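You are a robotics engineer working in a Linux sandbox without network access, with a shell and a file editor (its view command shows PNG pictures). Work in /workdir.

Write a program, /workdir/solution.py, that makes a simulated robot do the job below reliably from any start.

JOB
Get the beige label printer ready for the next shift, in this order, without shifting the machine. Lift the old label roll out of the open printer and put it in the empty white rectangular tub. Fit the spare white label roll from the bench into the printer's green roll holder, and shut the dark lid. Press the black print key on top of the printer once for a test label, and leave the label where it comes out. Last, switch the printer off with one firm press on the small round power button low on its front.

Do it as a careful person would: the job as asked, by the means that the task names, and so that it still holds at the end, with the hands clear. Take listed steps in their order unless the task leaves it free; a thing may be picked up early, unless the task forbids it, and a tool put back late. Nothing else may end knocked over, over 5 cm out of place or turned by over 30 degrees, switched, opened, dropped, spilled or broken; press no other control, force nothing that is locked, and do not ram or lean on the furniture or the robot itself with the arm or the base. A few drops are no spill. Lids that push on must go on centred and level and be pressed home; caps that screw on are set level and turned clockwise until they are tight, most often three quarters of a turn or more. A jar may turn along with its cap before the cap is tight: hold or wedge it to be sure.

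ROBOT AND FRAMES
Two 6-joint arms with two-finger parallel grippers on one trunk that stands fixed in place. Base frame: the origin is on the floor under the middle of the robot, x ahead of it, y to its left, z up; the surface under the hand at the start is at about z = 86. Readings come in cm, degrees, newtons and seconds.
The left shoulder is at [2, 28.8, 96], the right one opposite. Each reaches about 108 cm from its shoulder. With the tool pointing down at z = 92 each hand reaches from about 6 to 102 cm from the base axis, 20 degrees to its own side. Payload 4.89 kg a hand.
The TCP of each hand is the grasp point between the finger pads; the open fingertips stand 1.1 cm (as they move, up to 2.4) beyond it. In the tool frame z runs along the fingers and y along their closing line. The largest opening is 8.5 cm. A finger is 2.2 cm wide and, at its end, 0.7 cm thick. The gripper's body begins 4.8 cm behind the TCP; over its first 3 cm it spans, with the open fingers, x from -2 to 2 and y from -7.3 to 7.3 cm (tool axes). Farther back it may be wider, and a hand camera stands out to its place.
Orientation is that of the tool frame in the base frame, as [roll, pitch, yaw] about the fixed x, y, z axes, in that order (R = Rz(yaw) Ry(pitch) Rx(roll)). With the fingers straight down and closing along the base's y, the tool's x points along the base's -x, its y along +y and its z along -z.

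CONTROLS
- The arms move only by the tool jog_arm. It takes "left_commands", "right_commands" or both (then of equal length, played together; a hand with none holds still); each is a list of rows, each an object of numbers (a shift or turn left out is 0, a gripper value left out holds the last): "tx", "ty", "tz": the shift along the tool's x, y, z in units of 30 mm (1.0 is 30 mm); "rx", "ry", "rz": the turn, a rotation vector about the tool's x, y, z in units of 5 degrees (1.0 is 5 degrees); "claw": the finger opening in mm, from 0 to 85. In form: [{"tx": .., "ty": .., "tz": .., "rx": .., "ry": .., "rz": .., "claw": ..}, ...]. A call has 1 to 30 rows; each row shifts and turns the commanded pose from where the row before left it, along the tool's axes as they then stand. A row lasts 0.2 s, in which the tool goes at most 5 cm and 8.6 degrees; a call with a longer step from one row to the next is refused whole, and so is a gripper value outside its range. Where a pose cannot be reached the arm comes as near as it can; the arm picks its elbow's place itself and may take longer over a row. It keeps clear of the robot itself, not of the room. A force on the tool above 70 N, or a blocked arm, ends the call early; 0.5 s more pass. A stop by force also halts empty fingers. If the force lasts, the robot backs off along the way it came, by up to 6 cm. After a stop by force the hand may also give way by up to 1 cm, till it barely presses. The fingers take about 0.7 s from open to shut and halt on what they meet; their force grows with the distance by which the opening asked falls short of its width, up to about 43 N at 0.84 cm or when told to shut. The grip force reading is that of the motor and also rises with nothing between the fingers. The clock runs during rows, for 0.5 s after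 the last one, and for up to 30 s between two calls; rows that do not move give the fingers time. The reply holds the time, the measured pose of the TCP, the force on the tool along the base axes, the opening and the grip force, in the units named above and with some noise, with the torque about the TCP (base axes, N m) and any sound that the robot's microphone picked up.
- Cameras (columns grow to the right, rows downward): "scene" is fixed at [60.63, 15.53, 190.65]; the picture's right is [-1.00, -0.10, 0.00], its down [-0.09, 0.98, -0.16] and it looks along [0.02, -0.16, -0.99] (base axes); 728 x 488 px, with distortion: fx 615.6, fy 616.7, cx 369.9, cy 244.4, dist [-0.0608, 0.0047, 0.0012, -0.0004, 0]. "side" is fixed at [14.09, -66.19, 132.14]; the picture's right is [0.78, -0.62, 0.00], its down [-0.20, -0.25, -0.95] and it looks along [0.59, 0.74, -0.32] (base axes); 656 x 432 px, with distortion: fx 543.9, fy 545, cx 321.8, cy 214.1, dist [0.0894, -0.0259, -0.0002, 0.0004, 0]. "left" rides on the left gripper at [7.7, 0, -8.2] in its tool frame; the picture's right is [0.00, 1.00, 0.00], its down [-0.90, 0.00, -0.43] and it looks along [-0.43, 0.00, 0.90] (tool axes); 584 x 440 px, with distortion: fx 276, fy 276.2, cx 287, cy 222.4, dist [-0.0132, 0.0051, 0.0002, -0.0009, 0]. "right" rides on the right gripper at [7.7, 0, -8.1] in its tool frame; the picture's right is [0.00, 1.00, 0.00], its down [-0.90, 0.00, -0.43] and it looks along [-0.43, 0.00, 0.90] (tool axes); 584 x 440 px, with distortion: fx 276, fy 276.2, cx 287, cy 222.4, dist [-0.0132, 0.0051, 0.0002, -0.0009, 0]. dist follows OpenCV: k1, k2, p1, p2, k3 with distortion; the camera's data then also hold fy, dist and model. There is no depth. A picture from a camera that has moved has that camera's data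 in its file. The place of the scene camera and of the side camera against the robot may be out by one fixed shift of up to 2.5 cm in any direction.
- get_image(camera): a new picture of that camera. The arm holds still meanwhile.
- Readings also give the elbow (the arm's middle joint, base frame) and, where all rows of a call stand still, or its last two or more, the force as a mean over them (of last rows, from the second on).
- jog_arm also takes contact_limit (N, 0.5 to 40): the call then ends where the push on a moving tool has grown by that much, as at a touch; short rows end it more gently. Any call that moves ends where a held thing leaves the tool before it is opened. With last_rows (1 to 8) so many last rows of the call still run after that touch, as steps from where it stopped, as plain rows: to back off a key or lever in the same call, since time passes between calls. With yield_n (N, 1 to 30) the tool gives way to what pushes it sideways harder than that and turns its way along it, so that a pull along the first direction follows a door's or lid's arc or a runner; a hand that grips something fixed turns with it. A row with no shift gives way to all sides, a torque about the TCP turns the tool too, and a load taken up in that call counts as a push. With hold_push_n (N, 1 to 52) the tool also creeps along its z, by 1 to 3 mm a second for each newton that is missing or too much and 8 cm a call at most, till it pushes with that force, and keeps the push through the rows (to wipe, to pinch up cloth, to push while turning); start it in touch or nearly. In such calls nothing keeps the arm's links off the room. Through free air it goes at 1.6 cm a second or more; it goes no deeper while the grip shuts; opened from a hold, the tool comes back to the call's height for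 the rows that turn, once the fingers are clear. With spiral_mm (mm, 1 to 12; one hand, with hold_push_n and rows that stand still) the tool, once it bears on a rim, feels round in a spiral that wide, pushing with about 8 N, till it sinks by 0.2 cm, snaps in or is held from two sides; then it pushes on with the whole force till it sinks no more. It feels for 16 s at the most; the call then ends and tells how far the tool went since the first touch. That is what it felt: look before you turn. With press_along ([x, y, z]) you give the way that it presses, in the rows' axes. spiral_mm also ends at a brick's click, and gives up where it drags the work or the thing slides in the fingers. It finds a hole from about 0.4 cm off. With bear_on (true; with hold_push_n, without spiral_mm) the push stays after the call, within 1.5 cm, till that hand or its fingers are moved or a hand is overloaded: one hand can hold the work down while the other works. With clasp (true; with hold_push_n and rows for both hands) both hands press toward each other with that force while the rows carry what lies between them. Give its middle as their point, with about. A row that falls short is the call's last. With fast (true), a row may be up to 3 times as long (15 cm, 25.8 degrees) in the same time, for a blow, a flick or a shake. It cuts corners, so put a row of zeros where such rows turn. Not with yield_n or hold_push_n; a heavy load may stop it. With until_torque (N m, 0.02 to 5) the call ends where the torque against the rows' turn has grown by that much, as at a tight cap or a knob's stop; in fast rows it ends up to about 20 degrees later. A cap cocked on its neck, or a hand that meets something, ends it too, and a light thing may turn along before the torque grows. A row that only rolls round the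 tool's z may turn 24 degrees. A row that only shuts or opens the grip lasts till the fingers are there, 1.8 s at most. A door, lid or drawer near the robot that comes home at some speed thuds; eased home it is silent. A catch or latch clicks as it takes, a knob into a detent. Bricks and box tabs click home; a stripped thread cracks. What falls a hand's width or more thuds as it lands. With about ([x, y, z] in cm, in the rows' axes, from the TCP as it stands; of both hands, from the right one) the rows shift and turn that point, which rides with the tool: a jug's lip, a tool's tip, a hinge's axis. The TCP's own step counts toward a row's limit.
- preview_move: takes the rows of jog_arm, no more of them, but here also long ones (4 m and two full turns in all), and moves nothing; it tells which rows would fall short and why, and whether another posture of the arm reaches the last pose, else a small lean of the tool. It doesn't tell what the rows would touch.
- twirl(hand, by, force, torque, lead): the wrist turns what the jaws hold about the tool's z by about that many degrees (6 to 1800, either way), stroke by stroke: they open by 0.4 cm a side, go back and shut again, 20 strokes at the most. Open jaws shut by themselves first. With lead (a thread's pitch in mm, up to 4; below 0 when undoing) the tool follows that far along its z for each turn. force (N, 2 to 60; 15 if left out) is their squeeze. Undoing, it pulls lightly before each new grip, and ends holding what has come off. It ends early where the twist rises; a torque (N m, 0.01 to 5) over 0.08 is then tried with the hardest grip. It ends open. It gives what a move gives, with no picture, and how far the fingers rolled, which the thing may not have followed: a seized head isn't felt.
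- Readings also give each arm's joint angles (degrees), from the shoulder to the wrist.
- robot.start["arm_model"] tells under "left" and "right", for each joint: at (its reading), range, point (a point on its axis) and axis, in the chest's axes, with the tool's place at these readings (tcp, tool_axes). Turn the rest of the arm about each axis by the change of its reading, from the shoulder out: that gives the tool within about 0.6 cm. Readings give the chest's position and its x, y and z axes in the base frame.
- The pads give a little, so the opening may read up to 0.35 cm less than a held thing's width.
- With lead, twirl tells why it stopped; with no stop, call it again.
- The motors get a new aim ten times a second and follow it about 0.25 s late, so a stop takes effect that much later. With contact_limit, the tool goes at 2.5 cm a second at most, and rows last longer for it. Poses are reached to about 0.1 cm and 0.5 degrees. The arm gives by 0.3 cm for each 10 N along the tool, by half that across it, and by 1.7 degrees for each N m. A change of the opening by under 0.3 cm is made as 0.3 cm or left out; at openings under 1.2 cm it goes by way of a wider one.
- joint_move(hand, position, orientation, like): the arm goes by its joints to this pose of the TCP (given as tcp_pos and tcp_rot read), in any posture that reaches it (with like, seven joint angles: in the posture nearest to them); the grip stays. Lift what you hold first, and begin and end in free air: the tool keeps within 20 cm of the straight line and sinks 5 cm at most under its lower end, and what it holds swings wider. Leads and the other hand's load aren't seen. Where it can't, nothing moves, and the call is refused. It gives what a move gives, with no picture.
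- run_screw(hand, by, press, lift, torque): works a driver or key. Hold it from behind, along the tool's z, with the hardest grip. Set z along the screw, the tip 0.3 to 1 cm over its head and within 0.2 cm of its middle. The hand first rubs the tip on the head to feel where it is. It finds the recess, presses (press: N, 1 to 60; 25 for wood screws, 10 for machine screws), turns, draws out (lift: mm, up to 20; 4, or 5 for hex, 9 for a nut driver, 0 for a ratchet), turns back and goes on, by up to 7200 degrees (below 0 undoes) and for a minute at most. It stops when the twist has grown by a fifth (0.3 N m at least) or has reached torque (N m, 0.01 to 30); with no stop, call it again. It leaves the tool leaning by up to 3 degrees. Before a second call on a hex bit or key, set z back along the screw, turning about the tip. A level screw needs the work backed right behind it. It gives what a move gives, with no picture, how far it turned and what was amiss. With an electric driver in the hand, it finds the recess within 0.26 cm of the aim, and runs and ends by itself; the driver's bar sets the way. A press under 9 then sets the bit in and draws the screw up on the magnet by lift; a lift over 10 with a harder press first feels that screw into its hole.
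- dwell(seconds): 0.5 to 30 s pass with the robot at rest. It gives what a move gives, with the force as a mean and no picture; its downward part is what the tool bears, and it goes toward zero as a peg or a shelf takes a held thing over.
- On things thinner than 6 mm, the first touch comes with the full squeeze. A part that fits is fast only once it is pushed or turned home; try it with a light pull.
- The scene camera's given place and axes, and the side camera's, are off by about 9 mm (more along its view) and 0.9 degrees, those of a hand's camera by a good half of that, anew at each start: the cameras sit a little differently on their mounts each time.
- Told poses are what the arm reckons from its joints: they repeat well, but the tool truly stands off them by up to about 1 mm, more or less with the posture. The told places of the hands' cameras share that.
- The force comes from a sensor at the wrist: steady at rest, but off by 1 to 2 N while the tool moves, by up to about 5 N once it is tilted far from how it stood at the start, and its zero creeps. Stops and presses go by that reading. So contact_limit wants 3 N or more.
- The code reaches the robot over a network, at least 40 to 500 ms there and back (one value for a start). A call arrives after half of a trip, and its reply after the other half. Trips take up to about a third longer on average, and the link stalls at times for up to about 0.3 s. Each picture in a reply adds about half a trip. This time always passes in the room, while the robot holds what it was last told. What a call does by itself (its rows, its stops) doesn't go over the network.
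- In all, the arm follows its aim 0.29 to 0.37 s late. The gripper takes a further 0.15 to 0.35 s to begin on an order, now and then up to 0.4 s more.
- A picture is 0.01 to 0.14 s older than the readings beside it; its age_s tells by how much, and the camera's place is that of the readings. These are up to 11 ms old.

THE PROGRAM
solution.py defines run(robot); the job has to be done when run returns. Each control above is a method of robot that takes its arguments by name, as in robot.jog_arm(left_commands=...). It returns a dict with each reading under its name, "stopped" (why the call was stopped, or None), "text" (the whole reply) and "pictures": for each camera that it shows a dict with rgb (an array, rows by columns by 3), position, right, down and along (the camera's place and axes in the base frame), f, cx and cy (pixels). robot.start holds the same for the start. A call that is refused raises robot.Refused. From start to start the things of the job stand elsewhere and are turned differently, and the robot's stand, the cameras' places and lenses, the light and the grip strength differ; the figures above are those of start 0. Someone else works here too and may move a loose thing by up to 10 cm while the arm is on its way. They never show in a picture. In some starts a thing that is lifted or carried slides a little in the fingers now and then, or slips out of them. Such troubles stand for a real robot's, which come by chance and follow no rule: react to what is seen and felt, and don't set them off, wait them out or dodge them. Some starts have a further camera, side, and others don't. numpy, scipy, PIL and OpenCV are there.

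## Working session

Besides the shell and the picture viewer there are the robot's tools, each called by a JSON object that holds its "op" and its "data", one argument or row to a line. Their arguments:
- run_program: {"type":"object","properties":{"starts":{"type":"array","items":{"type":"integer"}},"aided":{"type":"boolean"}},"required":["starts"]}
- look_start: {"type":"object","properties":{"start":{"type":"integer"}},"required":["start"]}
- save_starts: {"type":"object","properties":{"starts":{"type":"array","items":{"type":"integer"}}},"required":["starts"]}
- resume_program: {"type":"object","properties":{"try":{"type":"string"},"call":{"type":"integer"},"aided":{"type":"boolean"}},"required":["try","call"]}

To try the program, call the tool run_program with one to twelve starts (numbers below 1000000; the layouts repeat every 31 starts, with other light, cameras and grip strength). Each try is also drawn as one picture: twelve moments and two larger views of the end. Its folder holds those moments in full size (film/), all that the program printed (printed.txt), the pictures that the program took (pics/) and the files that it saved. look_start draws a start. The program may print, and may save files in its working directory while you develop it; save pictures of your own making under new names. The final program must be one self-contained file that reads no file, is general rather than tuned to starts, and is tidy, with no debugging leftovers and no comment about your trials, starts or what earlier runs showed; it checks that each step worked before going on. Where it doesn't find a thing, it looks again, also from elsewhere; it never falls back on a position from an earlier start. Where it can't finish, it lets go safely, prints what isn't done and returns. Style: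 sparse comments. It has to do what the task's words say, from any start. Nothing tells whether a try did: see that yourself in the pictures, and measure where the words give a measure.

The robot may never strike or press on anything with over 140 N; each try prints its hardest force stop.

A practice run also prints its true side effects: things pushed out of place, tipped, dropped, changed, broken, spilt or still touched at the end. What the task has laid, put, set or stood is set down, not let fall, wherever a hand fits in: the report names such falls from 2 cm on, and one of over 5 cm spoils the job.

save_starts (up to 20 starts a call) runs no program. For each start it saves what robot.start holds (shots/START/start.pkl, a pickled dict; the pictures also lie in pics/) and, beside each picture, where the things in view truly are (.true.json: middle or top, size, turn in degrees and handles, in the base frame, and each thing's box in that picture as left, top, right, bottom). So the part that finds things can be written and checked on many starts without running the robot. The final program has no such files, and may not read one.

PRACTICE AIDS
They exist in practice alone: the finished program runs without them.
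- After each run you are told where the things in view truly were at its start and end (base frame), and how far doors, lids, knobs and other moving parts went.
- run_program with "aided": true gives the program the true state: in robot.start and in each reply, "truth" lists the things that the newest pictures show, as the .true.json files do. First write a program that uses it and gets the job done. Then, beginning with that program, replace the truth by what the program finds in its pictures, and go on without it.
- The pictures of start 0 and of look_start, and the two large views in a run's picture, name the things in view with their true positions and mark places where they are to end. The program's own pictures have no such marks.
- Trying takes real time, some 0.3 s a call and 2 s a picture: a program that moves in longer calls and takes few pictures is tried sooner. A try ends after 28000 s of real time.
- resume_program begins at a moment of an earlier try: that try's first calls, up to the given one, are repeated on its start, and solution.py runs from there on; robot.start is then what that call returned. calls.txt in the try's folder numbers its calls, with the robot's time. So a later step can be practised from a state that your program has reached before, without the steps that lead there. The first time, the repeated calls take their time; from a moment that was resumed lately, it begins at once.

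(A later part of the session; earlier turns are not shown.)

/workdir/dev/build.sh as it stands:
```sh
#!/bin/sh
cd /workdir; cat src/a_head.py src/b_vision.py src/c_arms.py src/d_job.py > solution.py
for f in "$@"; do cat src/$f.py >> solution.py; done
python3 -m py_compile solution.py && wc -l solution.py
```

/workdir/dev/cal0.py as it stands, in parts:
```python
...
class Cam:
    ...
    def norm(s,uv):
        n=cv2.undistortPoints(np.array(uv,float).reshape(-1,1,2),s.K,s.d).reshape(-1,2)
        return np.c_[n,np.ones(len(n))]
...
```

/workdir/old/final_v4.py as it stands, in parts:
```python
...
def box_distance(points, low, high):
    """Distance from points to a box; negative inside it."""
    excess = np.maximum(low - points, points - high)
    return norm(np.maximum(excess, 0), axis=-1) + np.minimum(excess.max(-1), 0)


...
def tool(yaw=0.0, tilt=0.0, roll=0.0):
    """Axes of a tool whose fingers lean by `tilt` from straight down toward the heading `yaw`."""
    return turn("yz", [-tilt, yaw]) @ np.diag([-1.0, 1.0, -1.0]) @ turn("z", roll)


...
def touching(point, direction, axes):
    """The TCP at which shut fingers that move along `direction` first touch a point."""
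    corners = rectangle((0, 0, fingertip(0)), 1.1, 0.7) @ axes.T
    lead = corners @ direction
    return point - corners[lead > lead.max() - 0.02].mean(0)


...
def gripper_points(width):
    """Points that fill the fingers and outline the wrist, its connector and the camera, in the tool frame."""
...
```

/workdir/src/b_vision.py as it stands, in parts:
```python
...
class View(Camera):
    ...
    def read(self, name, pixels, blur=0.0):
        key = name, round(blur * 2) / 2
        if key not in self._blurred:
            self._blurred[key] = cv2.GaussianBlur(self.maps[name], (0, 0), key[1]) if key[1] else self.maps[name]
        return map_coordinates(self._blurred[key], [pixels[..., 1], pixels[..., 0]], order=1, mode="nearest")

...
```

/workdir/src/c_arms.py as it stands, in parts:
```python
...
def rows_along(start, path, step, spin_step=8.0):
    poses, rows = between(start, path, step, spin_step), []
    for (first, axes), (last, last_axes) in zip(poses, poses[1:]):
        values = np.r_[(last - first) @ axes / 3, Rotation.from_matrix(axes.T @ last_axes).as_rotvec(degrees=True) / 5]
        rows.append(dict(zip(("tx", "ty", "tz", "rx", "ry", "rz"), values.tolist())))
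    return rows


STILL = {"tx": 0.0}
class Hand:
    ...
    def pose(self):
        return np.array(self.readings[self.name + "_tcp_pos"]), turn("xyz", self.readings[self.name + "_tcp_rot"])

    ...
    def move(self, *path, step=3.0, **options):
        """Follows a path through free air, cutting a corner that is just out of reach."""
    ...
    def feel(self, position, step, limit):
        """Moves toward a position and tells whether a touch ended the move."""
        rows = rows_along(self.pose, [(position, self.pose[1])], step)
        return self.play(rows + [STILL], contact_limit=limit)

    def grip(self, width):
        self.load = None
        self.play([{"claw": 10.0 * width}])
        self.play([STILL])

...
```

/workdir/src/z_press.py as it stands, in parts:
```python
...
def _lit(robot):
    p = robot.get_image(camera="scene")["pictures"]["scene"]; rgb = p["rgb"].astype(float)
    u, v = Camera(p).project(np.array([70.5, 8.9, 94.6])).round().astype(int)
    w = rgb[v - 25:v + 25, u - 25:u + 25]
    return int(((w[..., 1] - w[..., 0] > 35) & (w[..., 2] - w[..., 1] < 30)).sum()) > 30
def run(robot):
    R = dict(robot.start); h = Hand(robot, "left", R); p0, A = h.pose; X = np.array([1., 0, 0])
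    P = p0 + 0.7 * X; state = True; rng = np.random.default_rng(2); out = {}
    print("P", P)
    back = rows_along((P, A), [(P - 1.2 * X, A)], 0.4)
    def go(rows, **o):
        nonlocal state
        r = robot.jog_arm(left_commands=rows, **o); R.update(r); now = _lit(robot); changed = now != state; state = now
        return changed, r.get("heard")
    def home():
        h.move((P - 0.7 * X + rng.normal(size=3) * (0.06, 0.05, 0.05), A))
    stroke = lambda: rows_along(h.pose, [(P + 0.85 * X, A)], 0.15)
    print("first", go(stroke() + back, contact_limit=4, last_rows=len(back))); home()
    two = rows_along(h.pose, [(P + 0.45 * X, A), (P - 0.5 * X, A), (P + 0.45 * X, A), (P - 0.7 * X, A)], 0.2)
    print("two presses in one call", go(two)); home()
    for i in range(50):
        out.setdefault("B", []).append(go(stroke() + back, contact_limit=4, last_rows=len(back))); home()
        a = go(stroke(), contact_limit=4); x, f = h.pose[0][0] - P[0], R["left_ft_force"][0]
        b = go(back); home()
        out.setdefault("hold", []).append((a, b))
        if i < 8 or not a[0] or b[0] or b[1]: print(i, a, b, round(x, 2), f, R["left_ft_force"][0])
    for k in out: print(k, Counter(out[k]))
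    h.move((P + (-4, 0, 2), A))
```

{"op": "resume_program", "data": {
  "try": "runs/039_start144",
  "call": 136,
  "aided": true
}}

```text
start 144: the program ran to its end; ended at 286 s after 121 calls; force stops 0; side effects: none; picture: runs/042_start144/film.png
truly, at the start (base frame, cm): label roll middle [79.7, 5.0, 90.4], turned -90.0 degrees; sorting tub top [73.5, -27.2, 86.2], turned -53.0 degrees; label roll middle [62.3, 21.0, 89.5], turned -90.0 degrees; printer lid middle [86.7, 5.0, 102.6], turned to 78.0 degrees (shut 0.0, open 105.0); print key middle [70.5, 1.0, 94.7], slid to -0.0 (shut 0.0, open 0.2); printer power key middle [68.5, 1.0, 88.5], slid to -0.0 (shut 0.0, open 0.2); label printer middle [77.2, 5.0, 90.7], turned -90.0 degrees; jar lid middle [77.0, 22.0, 93.1], turned -90.0 degrees
truly, at the end (base frame, cm): label roll middle [72.7, -27.8, 90.0], turned -53.0 degrees; label roll middle [79.7, 5.0, 90.3], turned -90.0 degrees; printer lid middle [80.1, 5.0, 95.6], turned to -0.0 degrees (shut 0.0, open 105.0); print key middle [70.5, 1.0, 94.7], slid to -0.0 (shut 0.0, open 0.2); printer power key middle [68.6, 1.0, 88.5], slid to -0.0 (shut 0.0, open 0.2); label printer middle [77.2, 5.0, 90.7], turned -90.0 degrees; lock box key middle [78.4, -16.1, 86.3], turned -70.0 degrees; small parts jar middle [77.0, 22.0, 89.7], turned -90.0 degrees; jar lid middle [77.0, 22.0, 93.1], turned -90.0 degrees; sorting tub middle [73.5, -27.2, 88.0], turned -53.0 degrees; sponge middle [40.0, -57.0, 87.6]; white charging plug middle [103.5, -6.2, 86.3], turned 0.0 degrees; power bank middle [105.0, 13.5, 86.8], turned 0.0 degrees; white charging cord middle [104.0, -22.3, 86.3]
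truly, parts that move: printer lid turns from 0 (shut) to 105 (open) degrees: 78 at the start, -0 to 78 on the way, -0 at the end; print key slides from 0 (shut) to 2 (open) mm: -0 at the start, -0 to -0 on the way, -0 at the end; printer power key slides from 0 (shut) to 2 (open) mm: -0 at the start, -0 to 1.1 on the way, -0 at the end
[{'name': 'printer power key', 'centre': [68.5, 1.0, 88.5], 'handles': [[68.4, 1.0, 88.5]], 'moves': 'slides', 'axis': [1.0, 0.0, 0.0], 'now': -0.0, 'shut_open': [0.0, 0.2]}]
0 -0.03 [-1.6  0.4 -1.4] None True {'now': -0.0}
1 -0.03 [-1.6  0.4 -1.4] None True {'now': -0.0}
2 -0.03 [-1.6  0.4 -1.4] None True {'now': -0.0}
3 0.1 [-1.5  0.3 -1.5] None True {'now': -0.0}
4 0.1 [-1.5  0.3 -1.5] None True {'now': -0.0}
5 0.1 [-1.5  0.3 -1.5] None True {'now': -0.0}
6 0.1 [-1.5  0.3 -1.5] None True {'now': -0.0}
7 0.1 [-1.5  0.3 -1.5] None True {'now': -0.0}
8 0.13 [-2.4  0.8 -1.5] None True {'now': 0.02}
9 0.13 [-2.4  0.6 -1.5] None True {'now': 0.02}
10 0.18 [-2.7 -0.4 -1.6] click False {'now': 0.05}
11 0.18 [-2.8 -0.3 -1.5] None False {'now': 0.05}
12 0.24 [-3.1  1.1 -1.3] None False {'now': 0.09}
13 0.24 [-2.9  0.9 -1.2] None False {'now': 0.09}
14 0.25 [-6.   1.2  0.5] None False {'now': 0.1}
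15 0.25 [-6.   1.2  0.5] None False {'now': 0.1}
16 0.25 [-6.   1.2  0.5] None False {'now': 0.1}
17 0.25 [-6.   1.2  0.5] None False {'now': 0.1}
18 0.25 [-5.9  1.2  0.5] None False {'now': 0.1}
19 0.27 [-10.3   1.9   0.8] None False {'now': 0.11}
20 0.26 [-6.9  1.5  0.5] None False {'now': 0.1}
21 0.26 [-6.7  1.5  0.5] None False {'now': 0.1}
22 0.26 [-6.7  1.5  0.5] None False {'now': 0.1}
23 0.26 [-6.6  1.4  0.5] None False {'now': 0.1}
24 0.26 [-6.6  1.3  0.4] None False {'now': 0.1}
25 0.25 [-3.9 -0.5 -0.1] None False {'now': 0.09}
26 0.22 [-2.5  0.4 -1.4] None False {'now': 0.07}
27 0.22 [-2.5  0.5 -1.6] None False {'now': 0.07}
28 0.22 [-2.5  0.5 -1.6] None False {'now': 0.07}
29 0.2 [-2.4  0.4 -1.6] None False {'now': 0.05}
30 0.2 [-2.4  0.5 -1.6] None False {'now': 0.05}
31 0.17 [-2.3  0.5 -1.6] None False {'now': 0.03}
32 0.1 [-1.3  0.6 -1.2] None False {'now': -0.0}
33 0.1 [-1.1  0.6 -1.2] None False {'now': -0.0}
34 0.1 [-1.1  0.6 -1.3] None False {'now': -0.0}
35 0.02 [-1.1  0.7 -1.5] None False {'now': -0.0}
36 0.02 [-1.1  0.7 -1.5] None False {'now': -0.0}
37 -0.04 [-1.2  0.7 -1.5] None False {'now': -0.0}
38 -0.04 [-1.2  0.6 -1.5] None False {'now': -0.0}
39 -0.04 [-1.2  0.6 -1.5] None False {'now': -0.0}
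```

```bash
cd /workdir && python3 - <<'EOF'
s=open('src/z_press.py').read()
head=s[:s.index('    print("first"')]
open('src/z_press.py','w').write(head+'''
    for n in (1, 1, 2, 2, 3):
        two = rows_along(h.pose, [(P + 0.45 * X, A)], 0.3) + rows_along((P + 0.45 * X, A), [(P - 0.15 * X, A), (P + 0.45 * X, A)], 0.601 / n) + rows_along((P + 0.45 * X, A), [(P - 1.2 * X, A)], 0.6)
        print("double, rows each way", n, go(two)); home()
    def plain(step, hold, out_step):
        end = P + rng.uniform(0.42, 0.54) * X, A
        return rows_along(h.pose, [end], step) + [STILL] * hold + rows_along(end, [(P - 1.2 * X, A)], out_step)
    for i in range(150):
        if i < 100: out.setdefault("B", []).append(go(stroke() + back, contact_limit=4, last_rows=len(back))); home()
        out.setdefault("C1", []).append(go(plain(0.15, 1, 0.4))); home()
        out.setdefault("C2", []).append(go(plain(0.35, 2, 0.6))); home()
    for k in out: print(k, Counter(out[k]))
    h.move((P + (-4, 0, 2), A))
''')
EOF
dev/build.sh z_press
```

```text
1175 solution.py
```

{"op": "resume_program", "data": {
  "try": "runs/039_start144",
  "call": 136
}}

```text
start 144: the program ran to its end; ended at 1978 s after 1216 calls; force stops 0; side effects: none; picture: runs/043_start144/film.png
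truly, at the start (base frame, cm): label roll middle [79.7, 5.0, 90.4], turned -90.0 degrees; sorting tub top [73.5, -27.2, 86.2], turned -53.0 degrees; label roll middle [62.3, 21.0, 89.5], turned -90.0 degrees; printer lid middle [86.7, 5.0, 102.6], turned to 78.0 degrees (shut 0.0, open 105.0); print key middle [70.5, 1.0, 94.7], slid to -0.0 (shut 0.0, open 0.2); printer power key middle [68.5, 1.0, 88.5], slid to -0.0 (shut 0.0, open 0.2); label printer middle [77.2, 5.0, 90.7], turned -90.0 degrees; jar lid middle [77.0, 22.0, 93.1], turned -90.0 degrees
truly, at the end (base frame, cm): label roll middle [72.7, -27.8, 90.0], turned -53.0 degrees; label roll middle [79.9, 5.0, 90.3], turned -90.0 degrees; printer lid middle [80.2, 5.0, 95.6], turned to -0.0 degrees (shut 0.0, open 105.0); print key middle [70.7, 0.9, 94.7], slid to -0.0 (shut 0.0, open 0.2); printer power key middle [68.7, 0.9, 88.5], slid to -0.0 (shut 0.0, open 0.2); label printer middle [77.3, 5.0, 90.7], turned -89.0 degrees; lock box key middle [78.4, -16.1, 86.3], turned -70.0 degrees; small parts jar middle [77.0, 22.0, 89.7], turned -90.0 degrees; jar lid middle [77.0, 22.0, 93.1], turned -90.0 degrees; sorting tub middle [73.5, -27.2, 88.0], turned -53.0 degrees; sponge middle [40.0, -57.0, 87.6]; white charging plug middle [103.5, -6.2, 86.3], turned 0.0 degrees
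truly, parts that move: printer lid turns from 0 (shut) to 105 (open) degrees: 78 at the start, -0 to 78 on the way, -0 at the end; print key slides from 0 (shut) to 2 (open) mm: -0 at the start, -0 to -0 on the way, -0 at the end; printer power key slides from 0 (shut) to 2 (open) mm: -0 at the start, -0 to -0 on the way, -0 at the end
P [66.14 -0.21 89.24]
double, rows each way 1 (True, 'click')
double, rows each way 1 (False, 'click')
double, rows each way 2 (False, 'click, click')
double, rows each way 2 (False, 'click, click')
double, rows each way 3 (False, 'click, click')
B Counter({(True, 'click'): 97, (False, 'click'): 3})
C1 Counter({(True, 'click'): 143, (False, None): 5, (False, 'click'): 2})
C2 Counter({(True, 'click'): 145, (False, 'click'): 5})
```

```bash
cd /workdir && grep -l "still lit" runs/*/printed.txt | tr '\n' ' '; grep -l "ready and switched off" runs/*/printed.txt | wc -l; python3 - <<'EOF'
s=open('src/z_press.py').read()
head=s[:s.index('    for n in (1, 1')]
open('dev/press_head.py','w').write(head)
open('src/z_press.py','w').write(head+'''
    at = lambda d: (P + d * X, A)
    def to(d, step=0.15, hold=0):
        return rows_along(h.pose, [at(d)], step) + [STILL] * hold
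    for rep in range(3):
        for d in (0.25, 0.32, 0.42):
            a = go(to(d, hold=1)); f = R["left_ft_force"][0]
            b = go([STILL] * 30)
            c = go((rows_along(at(d), [at(d + 0.1), at(d)], 0.05) * 8)[:28])
            e = go(to(-1.2, 0.4)); print(d, f, "in", a, "hold", b, "wiggle", c, "out", e); home()
    for i in range(150):
        a = go(to(0.42, hold=1)); b = go(to(-1.2, 0.4)); home()
        out.setdefault("split", []).append((a, b))
    for k in out: print(k, Counter(out[k]))
    h.move((P + (-4, 0, 2), A))
''')
EOF
dev/build.sh z_press
```

```text
runs/025_start104/printed.txt runs/039_start144/printed.txt 103
1178 solution.py
```

{"op": "resume_program", "data": {
  "try": "runs/039_start144",
  "call": 136
}}

```text
start 144: the program ran to its end; ended at 1159 s after 832 calls; force stops 0; side effects: none; picture: runs/044_start144/film.png
truly, at the start (base frame, cm): label roll middle [79.7, 5.0, 90.4], turned -90.0 degrees; sorting tub top [73.5, -27.2, 86.2], turned -53.0 degrees; label roll middle [62.3, 21.0, 89.5], turned -90.0 degrees; printer lid middle [86.7, 5.0, 102.6], turned to 78.0 degrees (shut 0.0, open 105.0); print key middle [70.5, 1.0, 94.7], slid to -0.0 (shut 0.0, open 0.2); printer power key middle [68.5, 1.0, 88.5], slid to -0.0 (shut 0.0, open 0.2); label printer middle [77.2, 5.0, 90.7], turned -90.0 degrees; jar lid middle [77.0, 22.0, 93.1], turned -90.0 degrees
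truly, at the end (base frame, cm): label roll middle [72.7, -27.8, 90.0], turned -53.0 degrees; label roll middle [79.8, 5.0, 90.3], turned -90.0 degrees; printer lid middle [80.1, 5.0, 95.6], turned to -0.0 degrees (shut 0.0, open 105.0); print key middle [70.6, 1.0, 94.7], slid to -0.0 (shut 0.0, open 0.2); printer power key middle [68.6, 1.0, 88.5], slid to -0.0 (shut 0.0, open 0.2); label printer middle [77.3, 5.0, 90.7], turned -90.0 degrees; lock box key middle [78.4, -16.1, 86.3], turned -70.0 degrees; small parts jar middle [77.0, 22.0, 89.7], turned -90.0 degrees; jar lid middle [77.0, 22.0, 93.1], turned -90.0 degrees; sorting tub middle [73.5, -27.2, 88.0], turned -53.0 degrees; sponge middle [40.0, -57.0, 87.6]; white charging plug middle [103.5, -6.2, 86.3], turned 0.0 degrees
truly, parts that move: printer lid turns from 0 (shut) to 105 (open) degrees: 78 at the start, -0 to 78 on the way, -0 at the end; print key slides from 0 (shut) to 2 (open) mm: -0 at the start, -0 to -0 on the way, -0 at the end; printer power key slides from 0 (shut) to 2 (open) mm: -0 at the start, -0 to 1.1 on the way, -0 at the end
P [66.14 -0.21 89.24]
0.25 -3.0 in (True, 'click') hold (False, None) wiggle (False, None) out (False, None)
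0.32 -4.9 in (True, 'click') hold (False, None) wiggle (False, None) out (False, None)
0.42 -6.8 in (True, 'click') hold (False, None) wiggle (False, None) out (False, None)
0.25 -3.3 in (False, 'click') hold (False, None) wiggle (False, None) out (False, None)
0.32 -3.4 in (True, 'click') hold (False, None) wiggle (False, None) out (False, None)
0.42 -6.0 in (True, 'click') hold (False, None) wiggle (False, None) out (False, None)
0.25 -2.5 in (False, 'click') hold (False, None) wiggle (False, None) out (False, None)
0.32 -4.0 in (True, 'click') hold (False, None) wiggle (False, None) out (False, None)
0.42 -7.0 in (True, 'click') hold (False, None) wiggle (False, None) out (False, None)
split Counter({((True, 'click'), (False, None)): 148, ((False, 'click'), (False, None)): 2})
```

```bash
cd /workdir && python3 - <<'EOF'
head=open('dev/press_head.py').read()
open('src/z_press.py','w').write(head+'''
    at = lambda d: (P + d * X + rng.normal(size=3) * (0.0, 0.05, 0.05), A)
    starts = {"F1": -0.7, "F2": -2.0, "F3": -0.2}
    names = list(starts) * 200
    h.move(at(starts[names[0]]))
    for name, following in zip(names, names[1:] + names[:1]):
        end = at(rng.uniform(0.42, 0.52))
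        rows = rows_along(h.pose, [end], 4) + [STILL] * 2 + rows_along(end, [at(-2.0), at(starts[following] + rng.normal() * 0.06)], 4) + [STILL]
        out.setdefault(name, []).append(go(rows))
    for k in out: print(k, Counter(out[k]))
    h.move((P + (-4, 0, 2), A))
''')
EOF
dev/build.sh z_press
```

```text
1174 solution.py
```

{"op": "resume_program", "data": {
  "try": "runs/039_start144",
  "call": 136
}}

```text
start 144: the program ran to its end; ended at 1398 s after 1202 calls; force stops 0; side effects: none; picture: runs/045_start144/film.png
truly, at the start (base frame, cm): label roll middle [79.7, 5.0, 90.4], turned -90.0 degrees; sorting tub top [73.5, -27.2, 86.2], turned -53.0 degrees; label roll middle [62.3, 21.0, 89.5], turned -90.0 degrees; printer lid middle [86.7, 5.0, 102.6], turned to 78.0 degrees (shut 0.0, open 105.0); print key middle [70.5, 1.0, 94.7], slid to -0.0 (shut 0.0, open 0.2); printer power key middle [68.5, 1.0, 88.5], slid to -0.0 (shut 0.0, open 0.2); label printer middle [77.2, 5.0, 90.7], turned -90.0 degrees; jar lid middle [77.0, 22.0, 93.1], turned -90.0 degrees
truly, at the end (base frame, cm): label roll middle [72.7, -27.8, 90.0], turned -53.0 degrees; label roll middle [80.0, 5.0, 90.4], turned -89.0 degrees; printer lid middle [80.3, 5.1, 95.6], turned to -0.0 degrees (shut 0.0, open 105.0); print key middle [70.8, 0.9, 94.7], slid to -0.0 (shut 0.0, open 0.2); printer power key middle [68.8, 0.9, 88.5], slid to -0.0 (shut 0.0, open 0.2); label printer middle [77.4, 5.0, 90.7], turned -89.0 degrees; lock box key middle [78.4, -16.1, 86.3], turned -70.0 degrees; small parts jar middle [77.0, 22.0, 89.7], turned -90.0 degrees; jar lid middle [77.0, 22.0, 93.1], turned -90.0 degrees; sorting tub middle [73.5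, -27.2, 88.0], turned -53.0 degrees; sponge middle [40.0, -57.0, 87.6]; white charging plug middle [103.5, -6.2, 86.3], turned 0.0 degrees
truly, parts that move: printer lid turns from 0 (shut) to 105 (open) degrees: 78 at the start, -0 to 78 on the way, -0 at the end; print key slides from 0 (shut) to 2 (open) mm: -0 at the start, -0 to -0 on the way, -0 at the end; printer power key slides from 0 (shut) to 2 (open) mm: -0 at the start, -0 to -0 on the way, -0 at the end
P [66.14 -0.21 89.24]
F1 Counter({(True, 'click'): 125, (False, None): 48, (False, 'click'): 27})
F2 Counter({(True, 'click'): 116, (False, 'click'): 63, (False, None): 21})
F3 Counter({(True, 'click'): 123, (False, None): 57, (False, 'click'): 20})
```

```bash
cd /workdir && python3 - <<'EOF'
head=open('dev/press_head.py').read()
open('src/z_press.py','w').write(head+'''
    print("push in tool axes", X @ A)
    at = lambda d: (P + d * X, A)
    def to(d, step=0.15, hold=1):
        return rows_along(h.pose, [at(d)], step) + [STILL] * hold
    def key():
        return [t["now"] for t in robot.get_image(camera="left")["truth"] if "power key" in t["name"]][0]
    code = lambda r: ("T" if r[0] else "-") + ("c" * (r[1] or "").count("click") or "-")
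    ins, outs = [], []
    for i in range(70):
        h.move(at(-0.3 + rng.normal() * 0.05))
        a = go(to(rng.uniform(0.1, 0.32), 0.04)); k = key()
        b = go(to(0.42, 0.1)); ins.append((k, code(a) + "/" + code(b)))
        c = go(to(rng.uniform(0.08, 0.26), 0.04)); k = key()
        d = go(to(0.42, 0.1)); outs.append((k, code(c) + "/" + code(d)))
        e = go(to(-0.6, 0.4))
        if e[0] or e[1]: print("out", e)
    for name, data in (("in then deep", ins), ("back then deep", outs)):
        print(name)
        for k in sorted({abs(k) for k, _ in data}): print("  ", k, dict(Counter(c for kk, c in data if abs(kk) == k)))
    h.move((P + (-4, 0, 2), A))
''')
EOF
dev/build.sh z_press
```

```text
1184 solution.py
```

{"op": "resume_program", "data": {
  "try": "runs/039_start144",
  "call": 136,
  "aided": true
}}

```text
start 144: the program ran to its end; ended at 1026 s after 911 calls; force stops 0; side effects: none; picture: runs/046_start144/film.png
truly, at the start (base frame, cm): label roll middle [79.7, 5.0, 90.4], turned -90.0 degrees; sorting tub top [73.5, -27.2, 86.2], turned -53.0 degrees; label roll middle [62.3, 21.0, 89.5], turned -90.0 degrees; printer lid middle [86.7, 5.0, 102.6], turned to 78.0 degrees (shut 0.0, open 105.0); print key middle [70.5, 1.0, 94.7], slid to -0.0 (shut 0.0, open 0.2); printer power key middle [68.5, 1.0, 88.5], slid to -0.0 (shut 0.0, open 0.2); label printer middle [77.2, 5.0, 90.7], turned -90.0 degrees; jar lid middle [77.0, 22.0, 93.1], turned -90.0 degrees
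truly, at the end (base frame, cm): label roll middle [72.7, -27.8, 90.0], turned -53.0 degrees; label roll middle [79.8, 5.0, 90.4], turned -90.0 degrees; printer lid middle [80.2, 5.0, 95.6], turned to -0.0 degrees (shut 0.0, open 105.0); print key middle [70.6, 0.9, 94.7], slid to -0.0 (shut 0.0, open 0.2); printer power key middle [68.7, 0.9, 88.5], slid to -0.0 (shut 0.0, open 0.2); label printer middle [77.3, 5.0, 90.7], turned -90.0 degrees; lock box key middle [78.4, -16.1, 86.3], turned -70.0 degrees; small parts jar middle [77.0, 22.0, 89.7], turned -90.0 degrees; jar lid middle [77.0, 22.0, 93.1], turned -90.0 degrees; sorting tub middle [73.5, -27.2, 88.0], turned -53.0 degrees; sponge middle [40.0, -57.0, 87.6]; white charging plug middle [103.5, -6.2, 86.3], turned 0.0 degrees
truly, parts that move: printer lid turns from 0 (shut) to 105 (open) degrees: 78 at the start, -0 to 78 on the way, -0 at the end; print key slides from 0 (shut) to 2 (open) mm: -0 at the start, -0 to -0 on the way, -0 at the end; printer power key slides from 0 (shut) to 2 (open) mm: -0 at the start, -0 to 1.1 on the way, -0 at the end
P [66.14 -0.21 89.24]
push in tool axes [0.16 0.73 0.66]
out (True, None)
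out (True, None)
in then deep
   0.0 {'--/Tc': 43, '--/-c': 6}
   0.01 {'--/Tc': 3}
   0.03 {'Tc/--': 1, '--/Tc': 1}
   0.04 {'Tc/--': 1, '-c/--': 1}
   0.05 {'Tc/--': 1}
   0.07 {'Tc/--': 1}
   0.08 {'Tc/--': 2}
   0.09 {'Tc/--': 9}
   0.1 {'Tc/--': 1}
back then deep
   0.0 {'--/Tc': 19, '--/-c': 3, '--/--': 1}
   0.01 {'--/Tc': 7, 'T-/Tc': 2}
   0.03 {'T-/--': 1, '--/--': 1}
   0.05 {'--/--': 6, 'T-/--': 1}
   0.06 {'--/--': 4, 'T-/T-': 1}
   0.07 {'--/--': 15}
   0.08 {'--/--': 1}
   0.09 {'--/--': 3}
   0.1 {'--/--': 5}
```

```bash
cd /workdir && python3 - <<'EOF'
head=open('dev/press_head.py').read()
open('src/z_press.py','w').write(head+'''
    contact = P[0] + 0.11
    at = lambda d, j: (np.r_[contact + d, P[1:] + j], A)
    bad = []
    h.move(at(-1.2, np.zeros(2)))
    for i in range(600):
        step = (0.25, 0.4, 0.6, 1.0)[i % 4]; j = rng.normal(size=2) * 0.06; depth = rng.uniform(0.3, 0.48)
        r = robot.jog_arm(left_commands=rows_along(h.pose, [at(depth, j)], step) + [STILL]); R.update(r)
        f, x = R["left_ft_force"][0], h.pose[0][0]
        if f < -4: contact = 0.5 * contact + 0.5 * (x - 0.14)
        changed, _ = go(rows_along(h.pose, [at(-1.2 + rng.uniform(-0.2, 0.2), j)], 0.7) + [STILL])
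        out.setdefault(step, []).append((changed, r.get("heard")))
        if not changed: bad.append((i, step, round(depth, 2), f))
    for k in out: print(k, Counter(out[k]))
    print(bad, contact - P[0] - 0.11)
    h.move((P + (-4, 0, 2), A))
''')
EOF
dev/build.sh z_press
```

```text
1179 solution.py
```

{"op": "resume_program", "data": {
  "try": "runs/039_start144",
  "call": 136
}}

```text
start 144: the program ran to its end; ended at 2044 s after 1802 calls; force stops 0; side effects: printer was pushed out of place; picture: runs/047_start144/film.png
truly, at the start (base frame, cm): label roll middle [79.7, 5.0, 90.4], turned -90.0 degrees; sorting tub top [73.5, -27.2, 86.2], turned -53.0 degrees; label roll middle [62.3, 21.0, 89.5], turned -90.0 degrees; printer lid middle [86.7, 5.0, 102.6], turned to 78.0 degrees (shut 0.0, open 105.0); print key middle [70.5, 1.0, 94.7], slid to -0.0 (shut 0.0, open 0.2); printer power key middle [68.5, 1.0, 88.5], slid to -0.0 (shut 0.0, open 0.2); label printer middle [77.2, 5.0, 90.7], turned -90.0 degrees; jar lid middle [77.0, 22.0, 93.1], turned -90.0 degrees
truly, at the end (base frame, cm): label roll middle [72.7, -27.8, 90.0], turned -53.0 degrees; label roll middle [86.8, 7.4, 90.4], turned -72.0 degrees; printer lid middle [87.1, 7.6, 95.6], turned to -0.0 degrees (shut 0.0, open 105.0); print key middle [79.2, 0.9, 94.7], slid to -0.0 (shut 0.0, open 0.2); printer power key middle [77.4, 0.3, 88.5], slid to -0.0 (shut 0.0, open 0.2); label printer middle [84.4, 6.7, 90.7], turned -72.0 degrees; lock box key middle [78.4, -16.1, 86.3], turned -70.0 degrees; small parts jar middle [77.0, 22.0, 89.7], turned -90.0 degrees; jar lid middle [77.0, 22.0, 93.1], turned -90.0 degrees; sorting tub middle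 [73.5, -27.2, 88.0], turned -53.0 degrees; sponge middle [40.0, -57.0, 87.6]; white charging plug middle [103.5, -6.2, 86.3], turned 0.0 degrees
truly, parts that move: printer lid turns from 0 (shut) to 105 (open) degrees: 78 at the start, -0 to 78 on the way, -0 at the end; print key slides from 0 (shut) to 2 (open) mm: -0 at the start, -0 to -0 on the way, -0 at the end; printer power key slides from 0 (shut) to 2 (open) mm: -0 at the start, -0 to 1.1 on the way, -0 at the end
, -6.3), (487, 1.0, 0.39, -6.2), (488, 0.25, 0.48, -10.7), (489, 0.4, 0.48, -11.1), (490, 0.6, 0.45, -9.6), (491, 1.0, 0.44, -8.1), (492, 0.25, 0.38, -7.2), (493, 0.4, 0.43, -9.9), (494, 0.6, 0.39, -8.6), (495, 1.0, 0.38, -8.1), (496, 0.25, 0.43, -9.7), (497, 0.4, 0.32, -7.3), (498, 0.6, 0.38, -7.9), (499, 1.0, 0.38, -8.6), (500, 0.25, 0.44, -9.6), (501, 0.4, 0.38, -7.6), (502, 0.6, 0.48, -9.2), (503, 1.0, 0.39, -8.2), (504, 0.25, 0.41, -10.5), (505, 0.4, 0.41, -8.7), (506, 0.6, 0.43, -8.3), (507, 1.0, 0.42, -8.8), (508, 0.25, 0.35, -5.7), (509, 0.4, 0.38, -8.9), (510, 0.6, 0.31, -5.0), (511, 1.0, 0.37, -9.8), (512, 0.25, 0.48, -10.1), (513, 0.4, 0.4, -6.5), (514, 0.6, 0.33, -6.9), (515, 1.0, 0.32, -7.4), (516, 0.25, 0.32, -6.7), (517, 0.4, 0.37, -8.9), (518, 0.6, 0.46, -8.1), (519, 1.0, 0.38, -8.8), (520, 0.25, 0.36, -5.9), (521, 0.4, 0.38, -8.2), (522, 0.6, 0.36, -6.3), (523, 1.0, 0.42, -8.1), (524, 0.25, 0.39, -5.6), (525, 0.4, 0.36, -9.8), (526, 0.6, 0.44, -8.5), (527, 1.0, 0.34, -8.5), (528, 0.25, 0.39, -9.5), (529, 0.4, 0.35, -8.4), (530, 0.6, 0.3, -6.6), (531, 1.0, 0.41, -8.3), (532, 0.25, 0.34, -7.1), (533, 0.4, 0.39, -7.2), (534, 0.6, 0.3, -5.1), (535, 1.0, 0.37, -8.5), (536, 0.25, 0.48, -9.2), (538, 0.6, 0.47, -9.5), (539, 1.0, 0.43, -8.7), (540, 0.25, 0.34, -6.5), (542, 0.6, 0.42, -8.8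), (543, 1.0, 0.3, -7.2), (544, 0.25, 0.34, -8.0), (545, 0.4, 0.42, -8.8), (546, 0.6, 0.44, -9.0), (547, 1.0, 0.42, -6.4), (548, 0.25, 0.41, -6.9), (549, 0.4, 0.46, -9.3), (550, 0.6, 0.39, -7.9), (551, 1.0, 0.33, -7.5), (552, 0.25, 0.47, -8.4), (553, 0.4, 0.38, -6.3), (554, 0.6, 0.44, -7.8), (555, 1.0, 0.31, -4.3), (556, 0.25, 0.34, -6.2), (557, 0.4, 0.44, -9.6), (558, 0.6, 0.31, -5.5), (559, 1.0, 0.33, -6.3), (560, 0.25, 0.45, -7.8), (561, 0.4, 0.36, -7.1), (562, 0.6, 0.45, -8.4), (563, 1.0, 0.33, -6.6), (564, 0.25, 0.42, -8.0), (565, 0.4, 0.43, -9.6), (566, 0.6, 0.31, -7.9), (567, 1.0, 0.34, -7.5), (569, 0.4, 0.4, -8.9), (572, 0.25, 0.35, -5.4), (573, 0.4, 0.46, -9.2), (574, 0.6, 0.39, -8.2), (575, 1.0, 0.32, -5.8), (576, 0.25, 0.32, -5.9), (578, 0.6, 0.37, -9.9), (579, 1.0, 0.32, -4.8), (580, 0.25, 0.43, -9.0), (581, 0.4, 0.47, -8.7), (582, 0.6, 0.35, -7.3), (583, 1.0, 0.43, -9.0), (584, 0.25, 0.34, -5.6), (586, 0.6, 0.35, -5.5), (587, 1.0, 0.37, -7.5), (588, 0.25, 0.36, -6.3), (590, 0.6, 0.36, -8.0), (594, 0.6, 0.38, -7.8), (595, 1.0, 0.44, -6.2), (596, 0.25, 0.32, -7.5), (597, 0.4, 0.44, -8.4), (598, 0.6, 0.47, -8.5), (599, 1.0, 0.45, -6.1)] 8.556299394510177
```

```bash
cd /workdir && cut -c1-700 runs/047_start144/printed.txt; python3 - <<'EOF'
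import glob, json, numpy as np
from PIL import Image
ps=sorted(glob.glob('runs/047_start144/pics/*scene.png'), key=lambda f:int(f.split('/')[-1].split('_')[0]))
print(len(ps))
c=[]
for p in ps:
    w=np.asarray(Image.open(p).convert('RGB')).astype(float)[140:245,340:450]
    c.append(int(((w[...,1]-w[...,0]>35)&(w[...,2]-w[...,1]<30)&(w[...,2]-w[...,0]>20)).sum()))
c=np.array(c); print(np.percentile(c,[0,25,45,55,75,100]))
s=np.r_[True,c>30]; same=np.flatnonzero(s[1:]==s[:-1]); print(same, same%4)
EOF
```

```text
P [66.14 -0.21 89.24]
0.25 Counter({(False, None): 109, (True, 'click'): 36, (False, 'click'): 5})
0.4 Counter({(False, None): 103, (True, 'click'): 41, (False, 'click'): 6})
0.6 Counter({(False, None): 106, (True, 'click'): 36, (False, 'click'): 8})
1.0 Counter({(False, None): 106, (True, 'click'): 34, (False, 'click'): 10})
[(47, 1.0, 0.35, -7.9), (67, 1.0, 0.45, -10.2), (81, 0.4, 0.45, -10.0), (93, 0.4, 0.37, -8.9), (97, 0.4, 0.46, -7.1), (114, 0.6, 0.42, -10.1), (119, 1.0, 0.47, -10.4), (130, 0.6, 0.45, -8.0), (132, 0.25, 0.41, -8.7), (135, 1.0, 0.42, -11.2), (136, 0.25, 0.33, -4.4), (138, 0.6, 0.34, -8.6), (139, 1.0, 0.33, -6.8), (140, 0.25, 0.48, -10.7), (142, 0.6, 0.43, -10.7), (144, 0.25, 0.34, -7.8), (147, 1.0, 0.44, -9.5), (149, 0.4, 0.45, -9.4), (150, 0.6, 0.45, -10.3), (152, 0.25, 0.31, -4.3), (153, 0.4, 0.35, -7.9), (154, 0.6, 0.45, -8.6), (155, 1.0, 0.46, -10.9), (156, 0.25, 0.41, -6.8), (157, 0.4, 0.36, -6.9), (159, 1.0, 0.41, -8.8), (160, 0.25, 0.34, -6.2), (161, 0.4, 0.42, -9.0), (162, 0.6, 0.33,
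600
[  0.   0.  98. 101. 106. 117.]
[ 47  67  81  93  97 114 119 130 132 135 136 138 139 140 142 144 147 149
 150 152 153 154 155 156 157 159 160 161 162 163 164 165 166 167 168 169
 170 171 172 173 174 175 176 177 178 179 180 181 182 183 184 185 186 187
 188 189 190 191 192 193 194 195 196 197 198 199 200 201 202 203 204 205
 206 207 208 209 210 211 212 213 214 215 216 217 218 219 220 221 222 223
 224 225 226 227 228 229 230 231 232 233 234 235 236 237 238 239 240 241
 242 243 244 245 246 247 248 249 250 251 252 253 254 255 256 257 258 259
 260 261 262 263 264 265 266 267 268 269 270 271 272 273 274 275 276 277
 278 279 280 281 282 283 284 285 286 287 288 289 290 291 292 293 294 295
 296 297 298 299 300 301 302 303 304 305 306 307 308 309 310 311 312 313
 314 315 316 317 318 319 320 321 322 323 324 325 326 327 328 329 330 331
 332 333 334 335 336 337 338 339 340 341 342 343 344 345 346 347 348 349
 350 351 352 353 354 355 356 357 359 360 361 362 363 364 365 366 367 368
 369 370 371 372 373 374 375 376 377 378 379 380 381 382 383 384 385 386
 387 388 389 390 391 392 393 394 395 396 397 398 399 400 401 402 403 404
 405 406 407 408 409 410 411 412 413 414 415 416 417 418 419 420 421 422
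 423 424 425 426 427 428 429 430 431 432 433 434 435 436 437 438 439 440
 441 442 443 444 445 446 447 448 449 450 451 452 454 455 456 457 458 459
 460 461 462 463 464 465 466 467 468 469 470 471 472 473 474 475 476 477
 478 479 480 481 482 483 484 485 486 487 488 489 490 491 492 493 494 495
 496 497 498 499 500 501 502 503 504 505 506 507 508 509 510 511 512 513
 514 515 516 517 518 519 520 521 522 523 524 525 526 527 528 529 530 531
 532 533 534 535 536 538 539 540 542 543 544 545 546 547 548 549 550 551
 552 553 554 555 556 557 558 559 560 561 562 563 564 565 566 567 569 572
 573 574 575 576 578 579 580 581 582 583 584 586 587 588 590 594 595 596
 597] [3 3 1 1 1 2 3 2 0 3 0 2 3 0 2 0 3 1 2 0 1 2 3 0 1 3 0 1 2 3 0 1 2 3 0 1 2
 3 0 1 2 3 0 1 2 3 0 1 2 3 0 1 2 3 0 1 2 3 0 1 2 3 0 1 2 3 0 1 2 3 0 1 2 3
 0 1 2 3 0 1 2 3 0 1 2 3 0 1 2 3 0 1 2 3 0 1 2 3 0 1 2 3 0 1 2 3 0 1 2 3 0
 1 2 3 0 1 2 3 0 1 2 3 0 1 2 3 0 1 2 3 0 1 2 3 0 1 2 3 0 1 2 3 0 1 2 3 0 1
 2 3 0 1 2 3 0 1 2 3 0 1 2 3 0 1 2 3 0 1 2 3 0 1 2 3 0 1 2 3 0 1 2 3 0 1 2
 3 0 1 2 3 0 1 2 3 0 1 2 3 0 1 2 3 0 1 2 3 0 1 2 3 0 1 2 3 0 1 2 3 0 1 2 3
 0 1 3 0 1 2 3 0 1 2 3 0 1 2 3 0 1 2 3 0 1 2 3 0 1 2 3 0 1 2 3 0 1 2 3 0 1
 2 3 0 1 2 3 0 1 2 3 0 1 2 3 0 1 2 3 0 1 2 3 0 1 2 3 0 1 2 3 0 1 2 3 0 1 2
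 3 0 1 2 3 0 1 2 3 0 1 2 3 0 1 2 3 0 1 2 3 0 2 3 0 1 2 3 0 1 2 3 0 1 2 3 0
 1 2 3 0 1 2 3 0 1 2 3 0 1 2 3 0 1 2 3 0 1 2 3 0 1 2 3 0 1 2 3 0 1 2 3 0 1
 2 3 0 1 2 3 0 1 2 3 0 1 2 3 0 1 2 3 0 1 2 3 0 1 2 3 0 1 2 3 0 2 3 0 2 3 0
 1 2 3 0 1 2 3 0 1 2 3 0 1 2 3 0 1 2 3 0 1 2 3 1 0 1 2 3 0 2 3 0 1 2 3 0 2
 3 0 2 2 3 0 1]
```

```bash
cd /workdir && cat > /tmp/o.py <<'EOF'
import numpy as np, itertools, importlib.util
sp=importlib.util.spec_from_file_location('s','/workdir/old/final_v4.py'); s=importlib.util.module_from_spec(sp); sp.loader.exec_module(s)
X=np.array([1.,0,0]); pts=s.gripper_points(0)
res=[]
for yaw,tilt,roll in itertools.product((0,10,20,30,40),(35,45,55,65),range(-180,180,10)):
    A=s.tool(yaw,tilt,roll); P=s.touching(s.POWER_KEY,X,A); q=P+0.2*X+pts@A.T
    shelf=s.box_distance(q,s.SHELF-(1.2,3.75,1.0),s.SHELF+(1.2,3.75,0.2)).min()
    label=s.box_distance(q,np.array([-14.9,-3,5.0]),np.array([-11.3,3,5.7])).min()
    far=np.linalg.norm(q-s.POWER_KEY,axis=1)>2.8
    body=s.box_distance(q[far],*s.BODY).min()
    res.append((yaw,tilt,roll,np.round(X@A,2),round(shelf,2),round(label,2),round(body,2),round(q[:,2].min(),2)))
for r in res:
    if r[:3]==(20,45,130): print('now',r)
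good=[r for r in res if min(r[4],r[5],r[7])>=0.5 and r[6]>0.3]
print(len(good))
for r in good:
    if r[2]%20==10 or abs(r[3][1])<0.1: print(*r)
EOF
python3 /tmp/o.py | awk 'NR<=2 || ($1>=20 && $1<=30 && $2>=45)' | head -60
```

```text
now (20, 45, 130, array([0.17, 0.73, 0.66]), np.float64(0.64), np.float64(0.76), np.float64(1.01), np.float64(0.74))
26
20 45 -50 [-0.17 -0.73  0.66] 0.64 0.76 1.01 0.74
20 45 130 [0.17 0.73 0.66] 0.64 0.76 1.01 0.74
30 45 -50 [-0.01 -0.79  0.61] 1.02 1.43 0.63 0.74
30 45 -30 [-0.28 -0.74  0.61] 0.61 0.79 0.63 0.66
30 45 130 [0.01 0.79 0.61] 1.02 1.43 0.63 0.74
30 45 150 [0.28 0.74 0.61] 0.61 0.79 0.63 0.66
30 55 170 [0.4  0.58 0.71] 0.59 0.57 1.53 0.53
```

```bash
cd /workdir && python3 - <<'EOF'
head=open('dev/press_head.py').read()
open('src/z_press.py','w').write(head+'''
    K = np.array([68.45, 1.0, 88.5])
    configs = [((20, 45, 130), 0, 0, 0), ((20, 45, 130), -0.4, 0, 0), ((20, 45, 130), 0.4, 0, 0), ((20, 45, 130), 0, -0.4, 0), ((20, 45, 130), 0, 0.4, 0),
               ((20, 45, 130), 0, 0, 0.4), ((30, 45, 150), 0, 0, 0), ((30, 55, 170), 0, 0, 0), ((30, 45, 110), 0, 0, 0), ((35, 60, 180), 0, 0, 0)]
    width = 0
    for angles, dy, dz, w in configs:
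        try:
            B = tool(*angles); Q = touching(K + (0, dy, dz), X, B)
            h.move((h.pose[0] - 2.5 * X, h.pose[1]), (Q - 3.5 * X, B), contact_limit=8)
            if w != width: h.grip(w); width = w
            h.move((Q - 0.6 * X, B), contact_limit=6)
            h.feel(Q + 0.7 * X, 0.08, 3); d = h.pose[0][0] - Q[0] - 0.1
            h.move((Q + (d - 0.3) * X, B)); state = _lit(robot)
            res = []
            for i in range(40):
                j = rng.normal(size=3) * (0.02, 0.05, 0.05)
                deep, off = (Q + (d + 0.28) * X + j, B), (Q + (d - 0.2) * X + j, B)
                res.append(go(rows_along(h.pose, [deep, off, deep, off], 0.085)[:30]))
            print(angles, dy, dz, w, "contact", round(d, 2), dict(Counter(res)))
        except Trouble as e:
            print(angles, dy, dz, w, e)
    h.move((h.pose[0] + (-4, 0, 1), h.pose[1]))
''')
EOF
dev/build.sh z_press
```

```text
1185 solution.py
```

{"op": "resume_program", "data": {
  "try": "runs/039_start144",
  "call": 136
}}

```text
start 144: the program ran to its end; ended at 2334 s after 772 calls; force stops 0; side effects: none; picture: runs/048_start144/film.png
truly, at the start (base frame, cm): label roll middle [79.7, 5.0, 90.4], turned -90.0 degrees; sorting tub top [73.5, -27.2, 86.2], turned -53.0 degrees; label roll middle [62.3, 21.0, 89.5], turned -90.0 degrees; printer lid middle [86.7, 5.0, 102.6], turned to 78.0 degrees (shut 0.0, open 105.0); print key middle [70.5, 1.0, 94.7], slid to -0.0 (shut 0.0, open 0.2); printer power key middle [68.5, 1.0, 88.5], slid to -0.0 (shut 0.0, open 0.2); label printer middle [77.2, 5.0, 90.7], turned -90.0 degrees; jar lid middle [77.0, 22.0, 93.1], turned -90.0 degrees
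truly, at the end (base frame, cm): label roll middle [72.7, -27.8, 90.0], turned -53.0 degrees; label roll middle [79.8, 5.0, 90.4], turned -90.0 degrees; printer lid middle [80.2, 5.0, 95.6], turned to -0.0 degrees (shut 0.0, open 105.0); print key middle [70.6, 0.9, 94.7], slid to -0.0 (shut 0.0, open 0.2); printer power key middle [68.7, 0.9, 88.5], slid to -0.0 (shut 0.0, open 0.2); label printer middle [77.3, 5.0, 90.7], turned -90.0 degrees; lock box key middle [78.4, -16.1, 86.3], turned -70.0 degrees; small parts jar middle [77.0, 22.0, 89.7], turned -90.0 degrees; jar lid middle [77.0, 22.0, 93.1], turned -90.0 degrees; sorting tub middle [73.5, -27.2, 88.0], turned -53.0 degrees; sponge middle [40.0, -57.0, 87.6]; white charging plug middle [103.5, -6.2, 86.3], turned 0.0 degrees
truly, parts that move: printer lid turns from 0 (shut) to 105 (open) degrees: 78 at the start, -0 to 78 on the way, -0 at the end; print key slides from 0 (shut) to 2 (open) mm: -0 at the start, -0 to -0 on the way, -0 at the end; printer power key slides from 0 (shut) to 2 (open) mm: -0 at the start, -0 to 0.9 on the way, -0 at the end
P [66.14 -0.21 89.24]
(20, 45, 130) 0 0 0 contact 0.09 {(False, 'click, click'): 39, (True, 'click, click'): 1}
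(20, 45, 130) -0.4 0 0 contact 0.11 {(False, 'click, click'): 38, (True, 'click, click'): 2}
(20, 45, 130) 0.4 0 0 contact 0.12 {(False, 'click, click'): 38, (True, 'click, click'): 2}
(20, 45, 130) 0 -0.4 0 contact 0.13 {(False, 'click, click'): 38, (True, 'click, click'): 2}
(20, 45, 130) 0 0.4 0 contact 0.17 {(False, 'click, click'): 39, (True, 'click, click'): 1}
(20, 45, 130) 0 0 0.4 contact -0.01 {(False, 'click, click'): 37, (True, 'click, click'): 3}
(30, 45, 150) 0 0 0 contact 0.18 {(False, 'click, click'): 38, (True, 'click, click'): 2}
(30, 55, 170) 0 0 0 contact 0.17 {(False, 'click, click'): 37, (True, 'click, click'): 3}
(30, 45, 110) 0 0 0 the left hand met something
(35, 60, 180) 0 0 0 contact 0.18 {(False, 'click, click'): 38, (True, 'click, click'): 2}
```

```bash
cd /workdir && python3 - <<'EOF'
head=open('dev/press_head.py').read()
open('src/z_press.py','w').write(head+'''
    contact = P[0] + 0.11
    at = lambda d, j: (np.r_[contact + d, P[1:] + j], A)
    bad, forces = [], []
    h.move(at(-1.2, np.zeros(2)))
    for i in range(600):
        step = (0.25, 0.5, 1.0)[i % 3]; j = rng.normal(size=2) * 0.06 + (-0.2, -0.2); depth = 0.3
        r = robot.jog_arm(left_commands=rows_along(h.pose, [at(depth, j)], step) + [STILL]); R.update(r)
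        f = R["left_ft_force"][0]; forces.append(f)
        contact += 0.003 * (6.0 + f)
        changed, _ = go(rows_along(h.pose, [at(-1.2 + rng.uniform(-0.2, 0.2), j)], 0.7) + [STILL])
        out.setdefault(step, []).append((changed, r.get("heard")))
        if not changed: bad.append((i, step, f))
        if contact - P[0] - 0.11 > 0.6: break
    for k in out: print(k, Counter(out[k]))
    print(bad[:25], i, contact - P[0] - 0.11, np.percentile(forces, [2, 25, 50, 75, 98]))
    h.move((P + (-4, 0, 2), A))
''')
EOF
dev/build.sh z_press
```

```text
1180 solution.py
```

{"op": "resume_program", "data": {
  "try": "runs/039_start144",
  "call": 136
}}

```text
start 144: the program ran to its end; ended at 2061 s after 1802 calls; force stops 0; side effects: none; picture: runs/049_start144/film.png
truly, at the start (base frame, cm): label roll middle [79.7, 5.0, 90.4], turned -90.0 degrees; sorting tub top [73.5, -27.2, 86.2], turned -53.0 degrees; label roll middle [62.3, 21.0, 89.5], turned -90.0 degrees; printer lid middle [86.7, 5.0, 102.6], turned to 78.0 degrees (shut 0.0, open 105.0); print key middle [70.5, 1.0, 94.7], slid to -0.0 (shut 0.0, open 0.2); printer power key middle [68.5, 1.0, 88.5], slid to -0.0 (shut 0.0, open 0.2); label printer middle [77.2, 5.0, 90.7], turned -90.0 degrees; jar lid middle [77.0, 22.0, 93.1], turned -90.0 degrees
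truly, at the end (base frame, cm): label roll middle [72.7, -27.8, 90.0], turned -53.0 degrees; label roll middle [80.0, 5.0, 90.4], turned -89.0 degrees; printer lid middle [80.4, 5.1, 95.6], turned to -0.0 degrees (shut 0.0, open 105.0); print key middle [70.9, 0.9, 94.7], slid to -0.0 (shut 0.0, open 0.2); printer power key middle [68.9, 0.8, 88.5], slid to -0.0 (shut 0.0, open 0.2); label printer middle [77.5, 5.0, 90.7], turned -89.0 degrees; lock box key middle [78.4, -16.1, 86.3], turned -70.0 degrees; small parts jar middle [77.0, 22.0, 89.7], turned -90.0 degrees; jar lid middle [77.0, 22.0, 93.1], turned -90.0 degrees; sorting tub middle [73.5, -27.2, 88.0], turned -53.0 degrees; sponge middle [40.0, -57.0, 87.6]; white charging plug middle [103.5, -6.2, 86.3], turned 0.0 degrees
truly, parts that move: printer lid turns from 0 (shut) to 105 (open) degrees: 78 at the start, -0 to 78 on the way, -0 at the end; print key slides from 0 (shut) to 2 (open) mm: -0 at the start, -0 to -0 on the way, -0 at the end; printer power key slides from 0 (shut) to 2 (open) mm: -0 at the start, -0 to 1.1 on the way, -0 at the end
P [66.14 -0.21 89.24]
0.25 Counter({(True, 'click'): 195, (False, 'click'): 5})
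0.5 Counter({(True, 'click'): 195, (False, 'click'): 5})
1.0 Counter({(True, 'click'): 198, (False, 'click'): 2})
[(39, 0.25, -5.7), (68, 1.0, -6.9), (100, 0.5, -6.4), (243, 0.25, -5.4), (252, 0.25, -7.9), (285, 0.25, -6.6), (301, 0.5, -4.3), (325, 0.5, -3.9), (446, 1.0, -3.9), (457, 0.5, -4.3), (543, 0.25, -5.6), (547, 0.5, -5.6)] 599 0.3675000000000631 [-7.9 -6.7 -5.9 -5.  -3.2]
```

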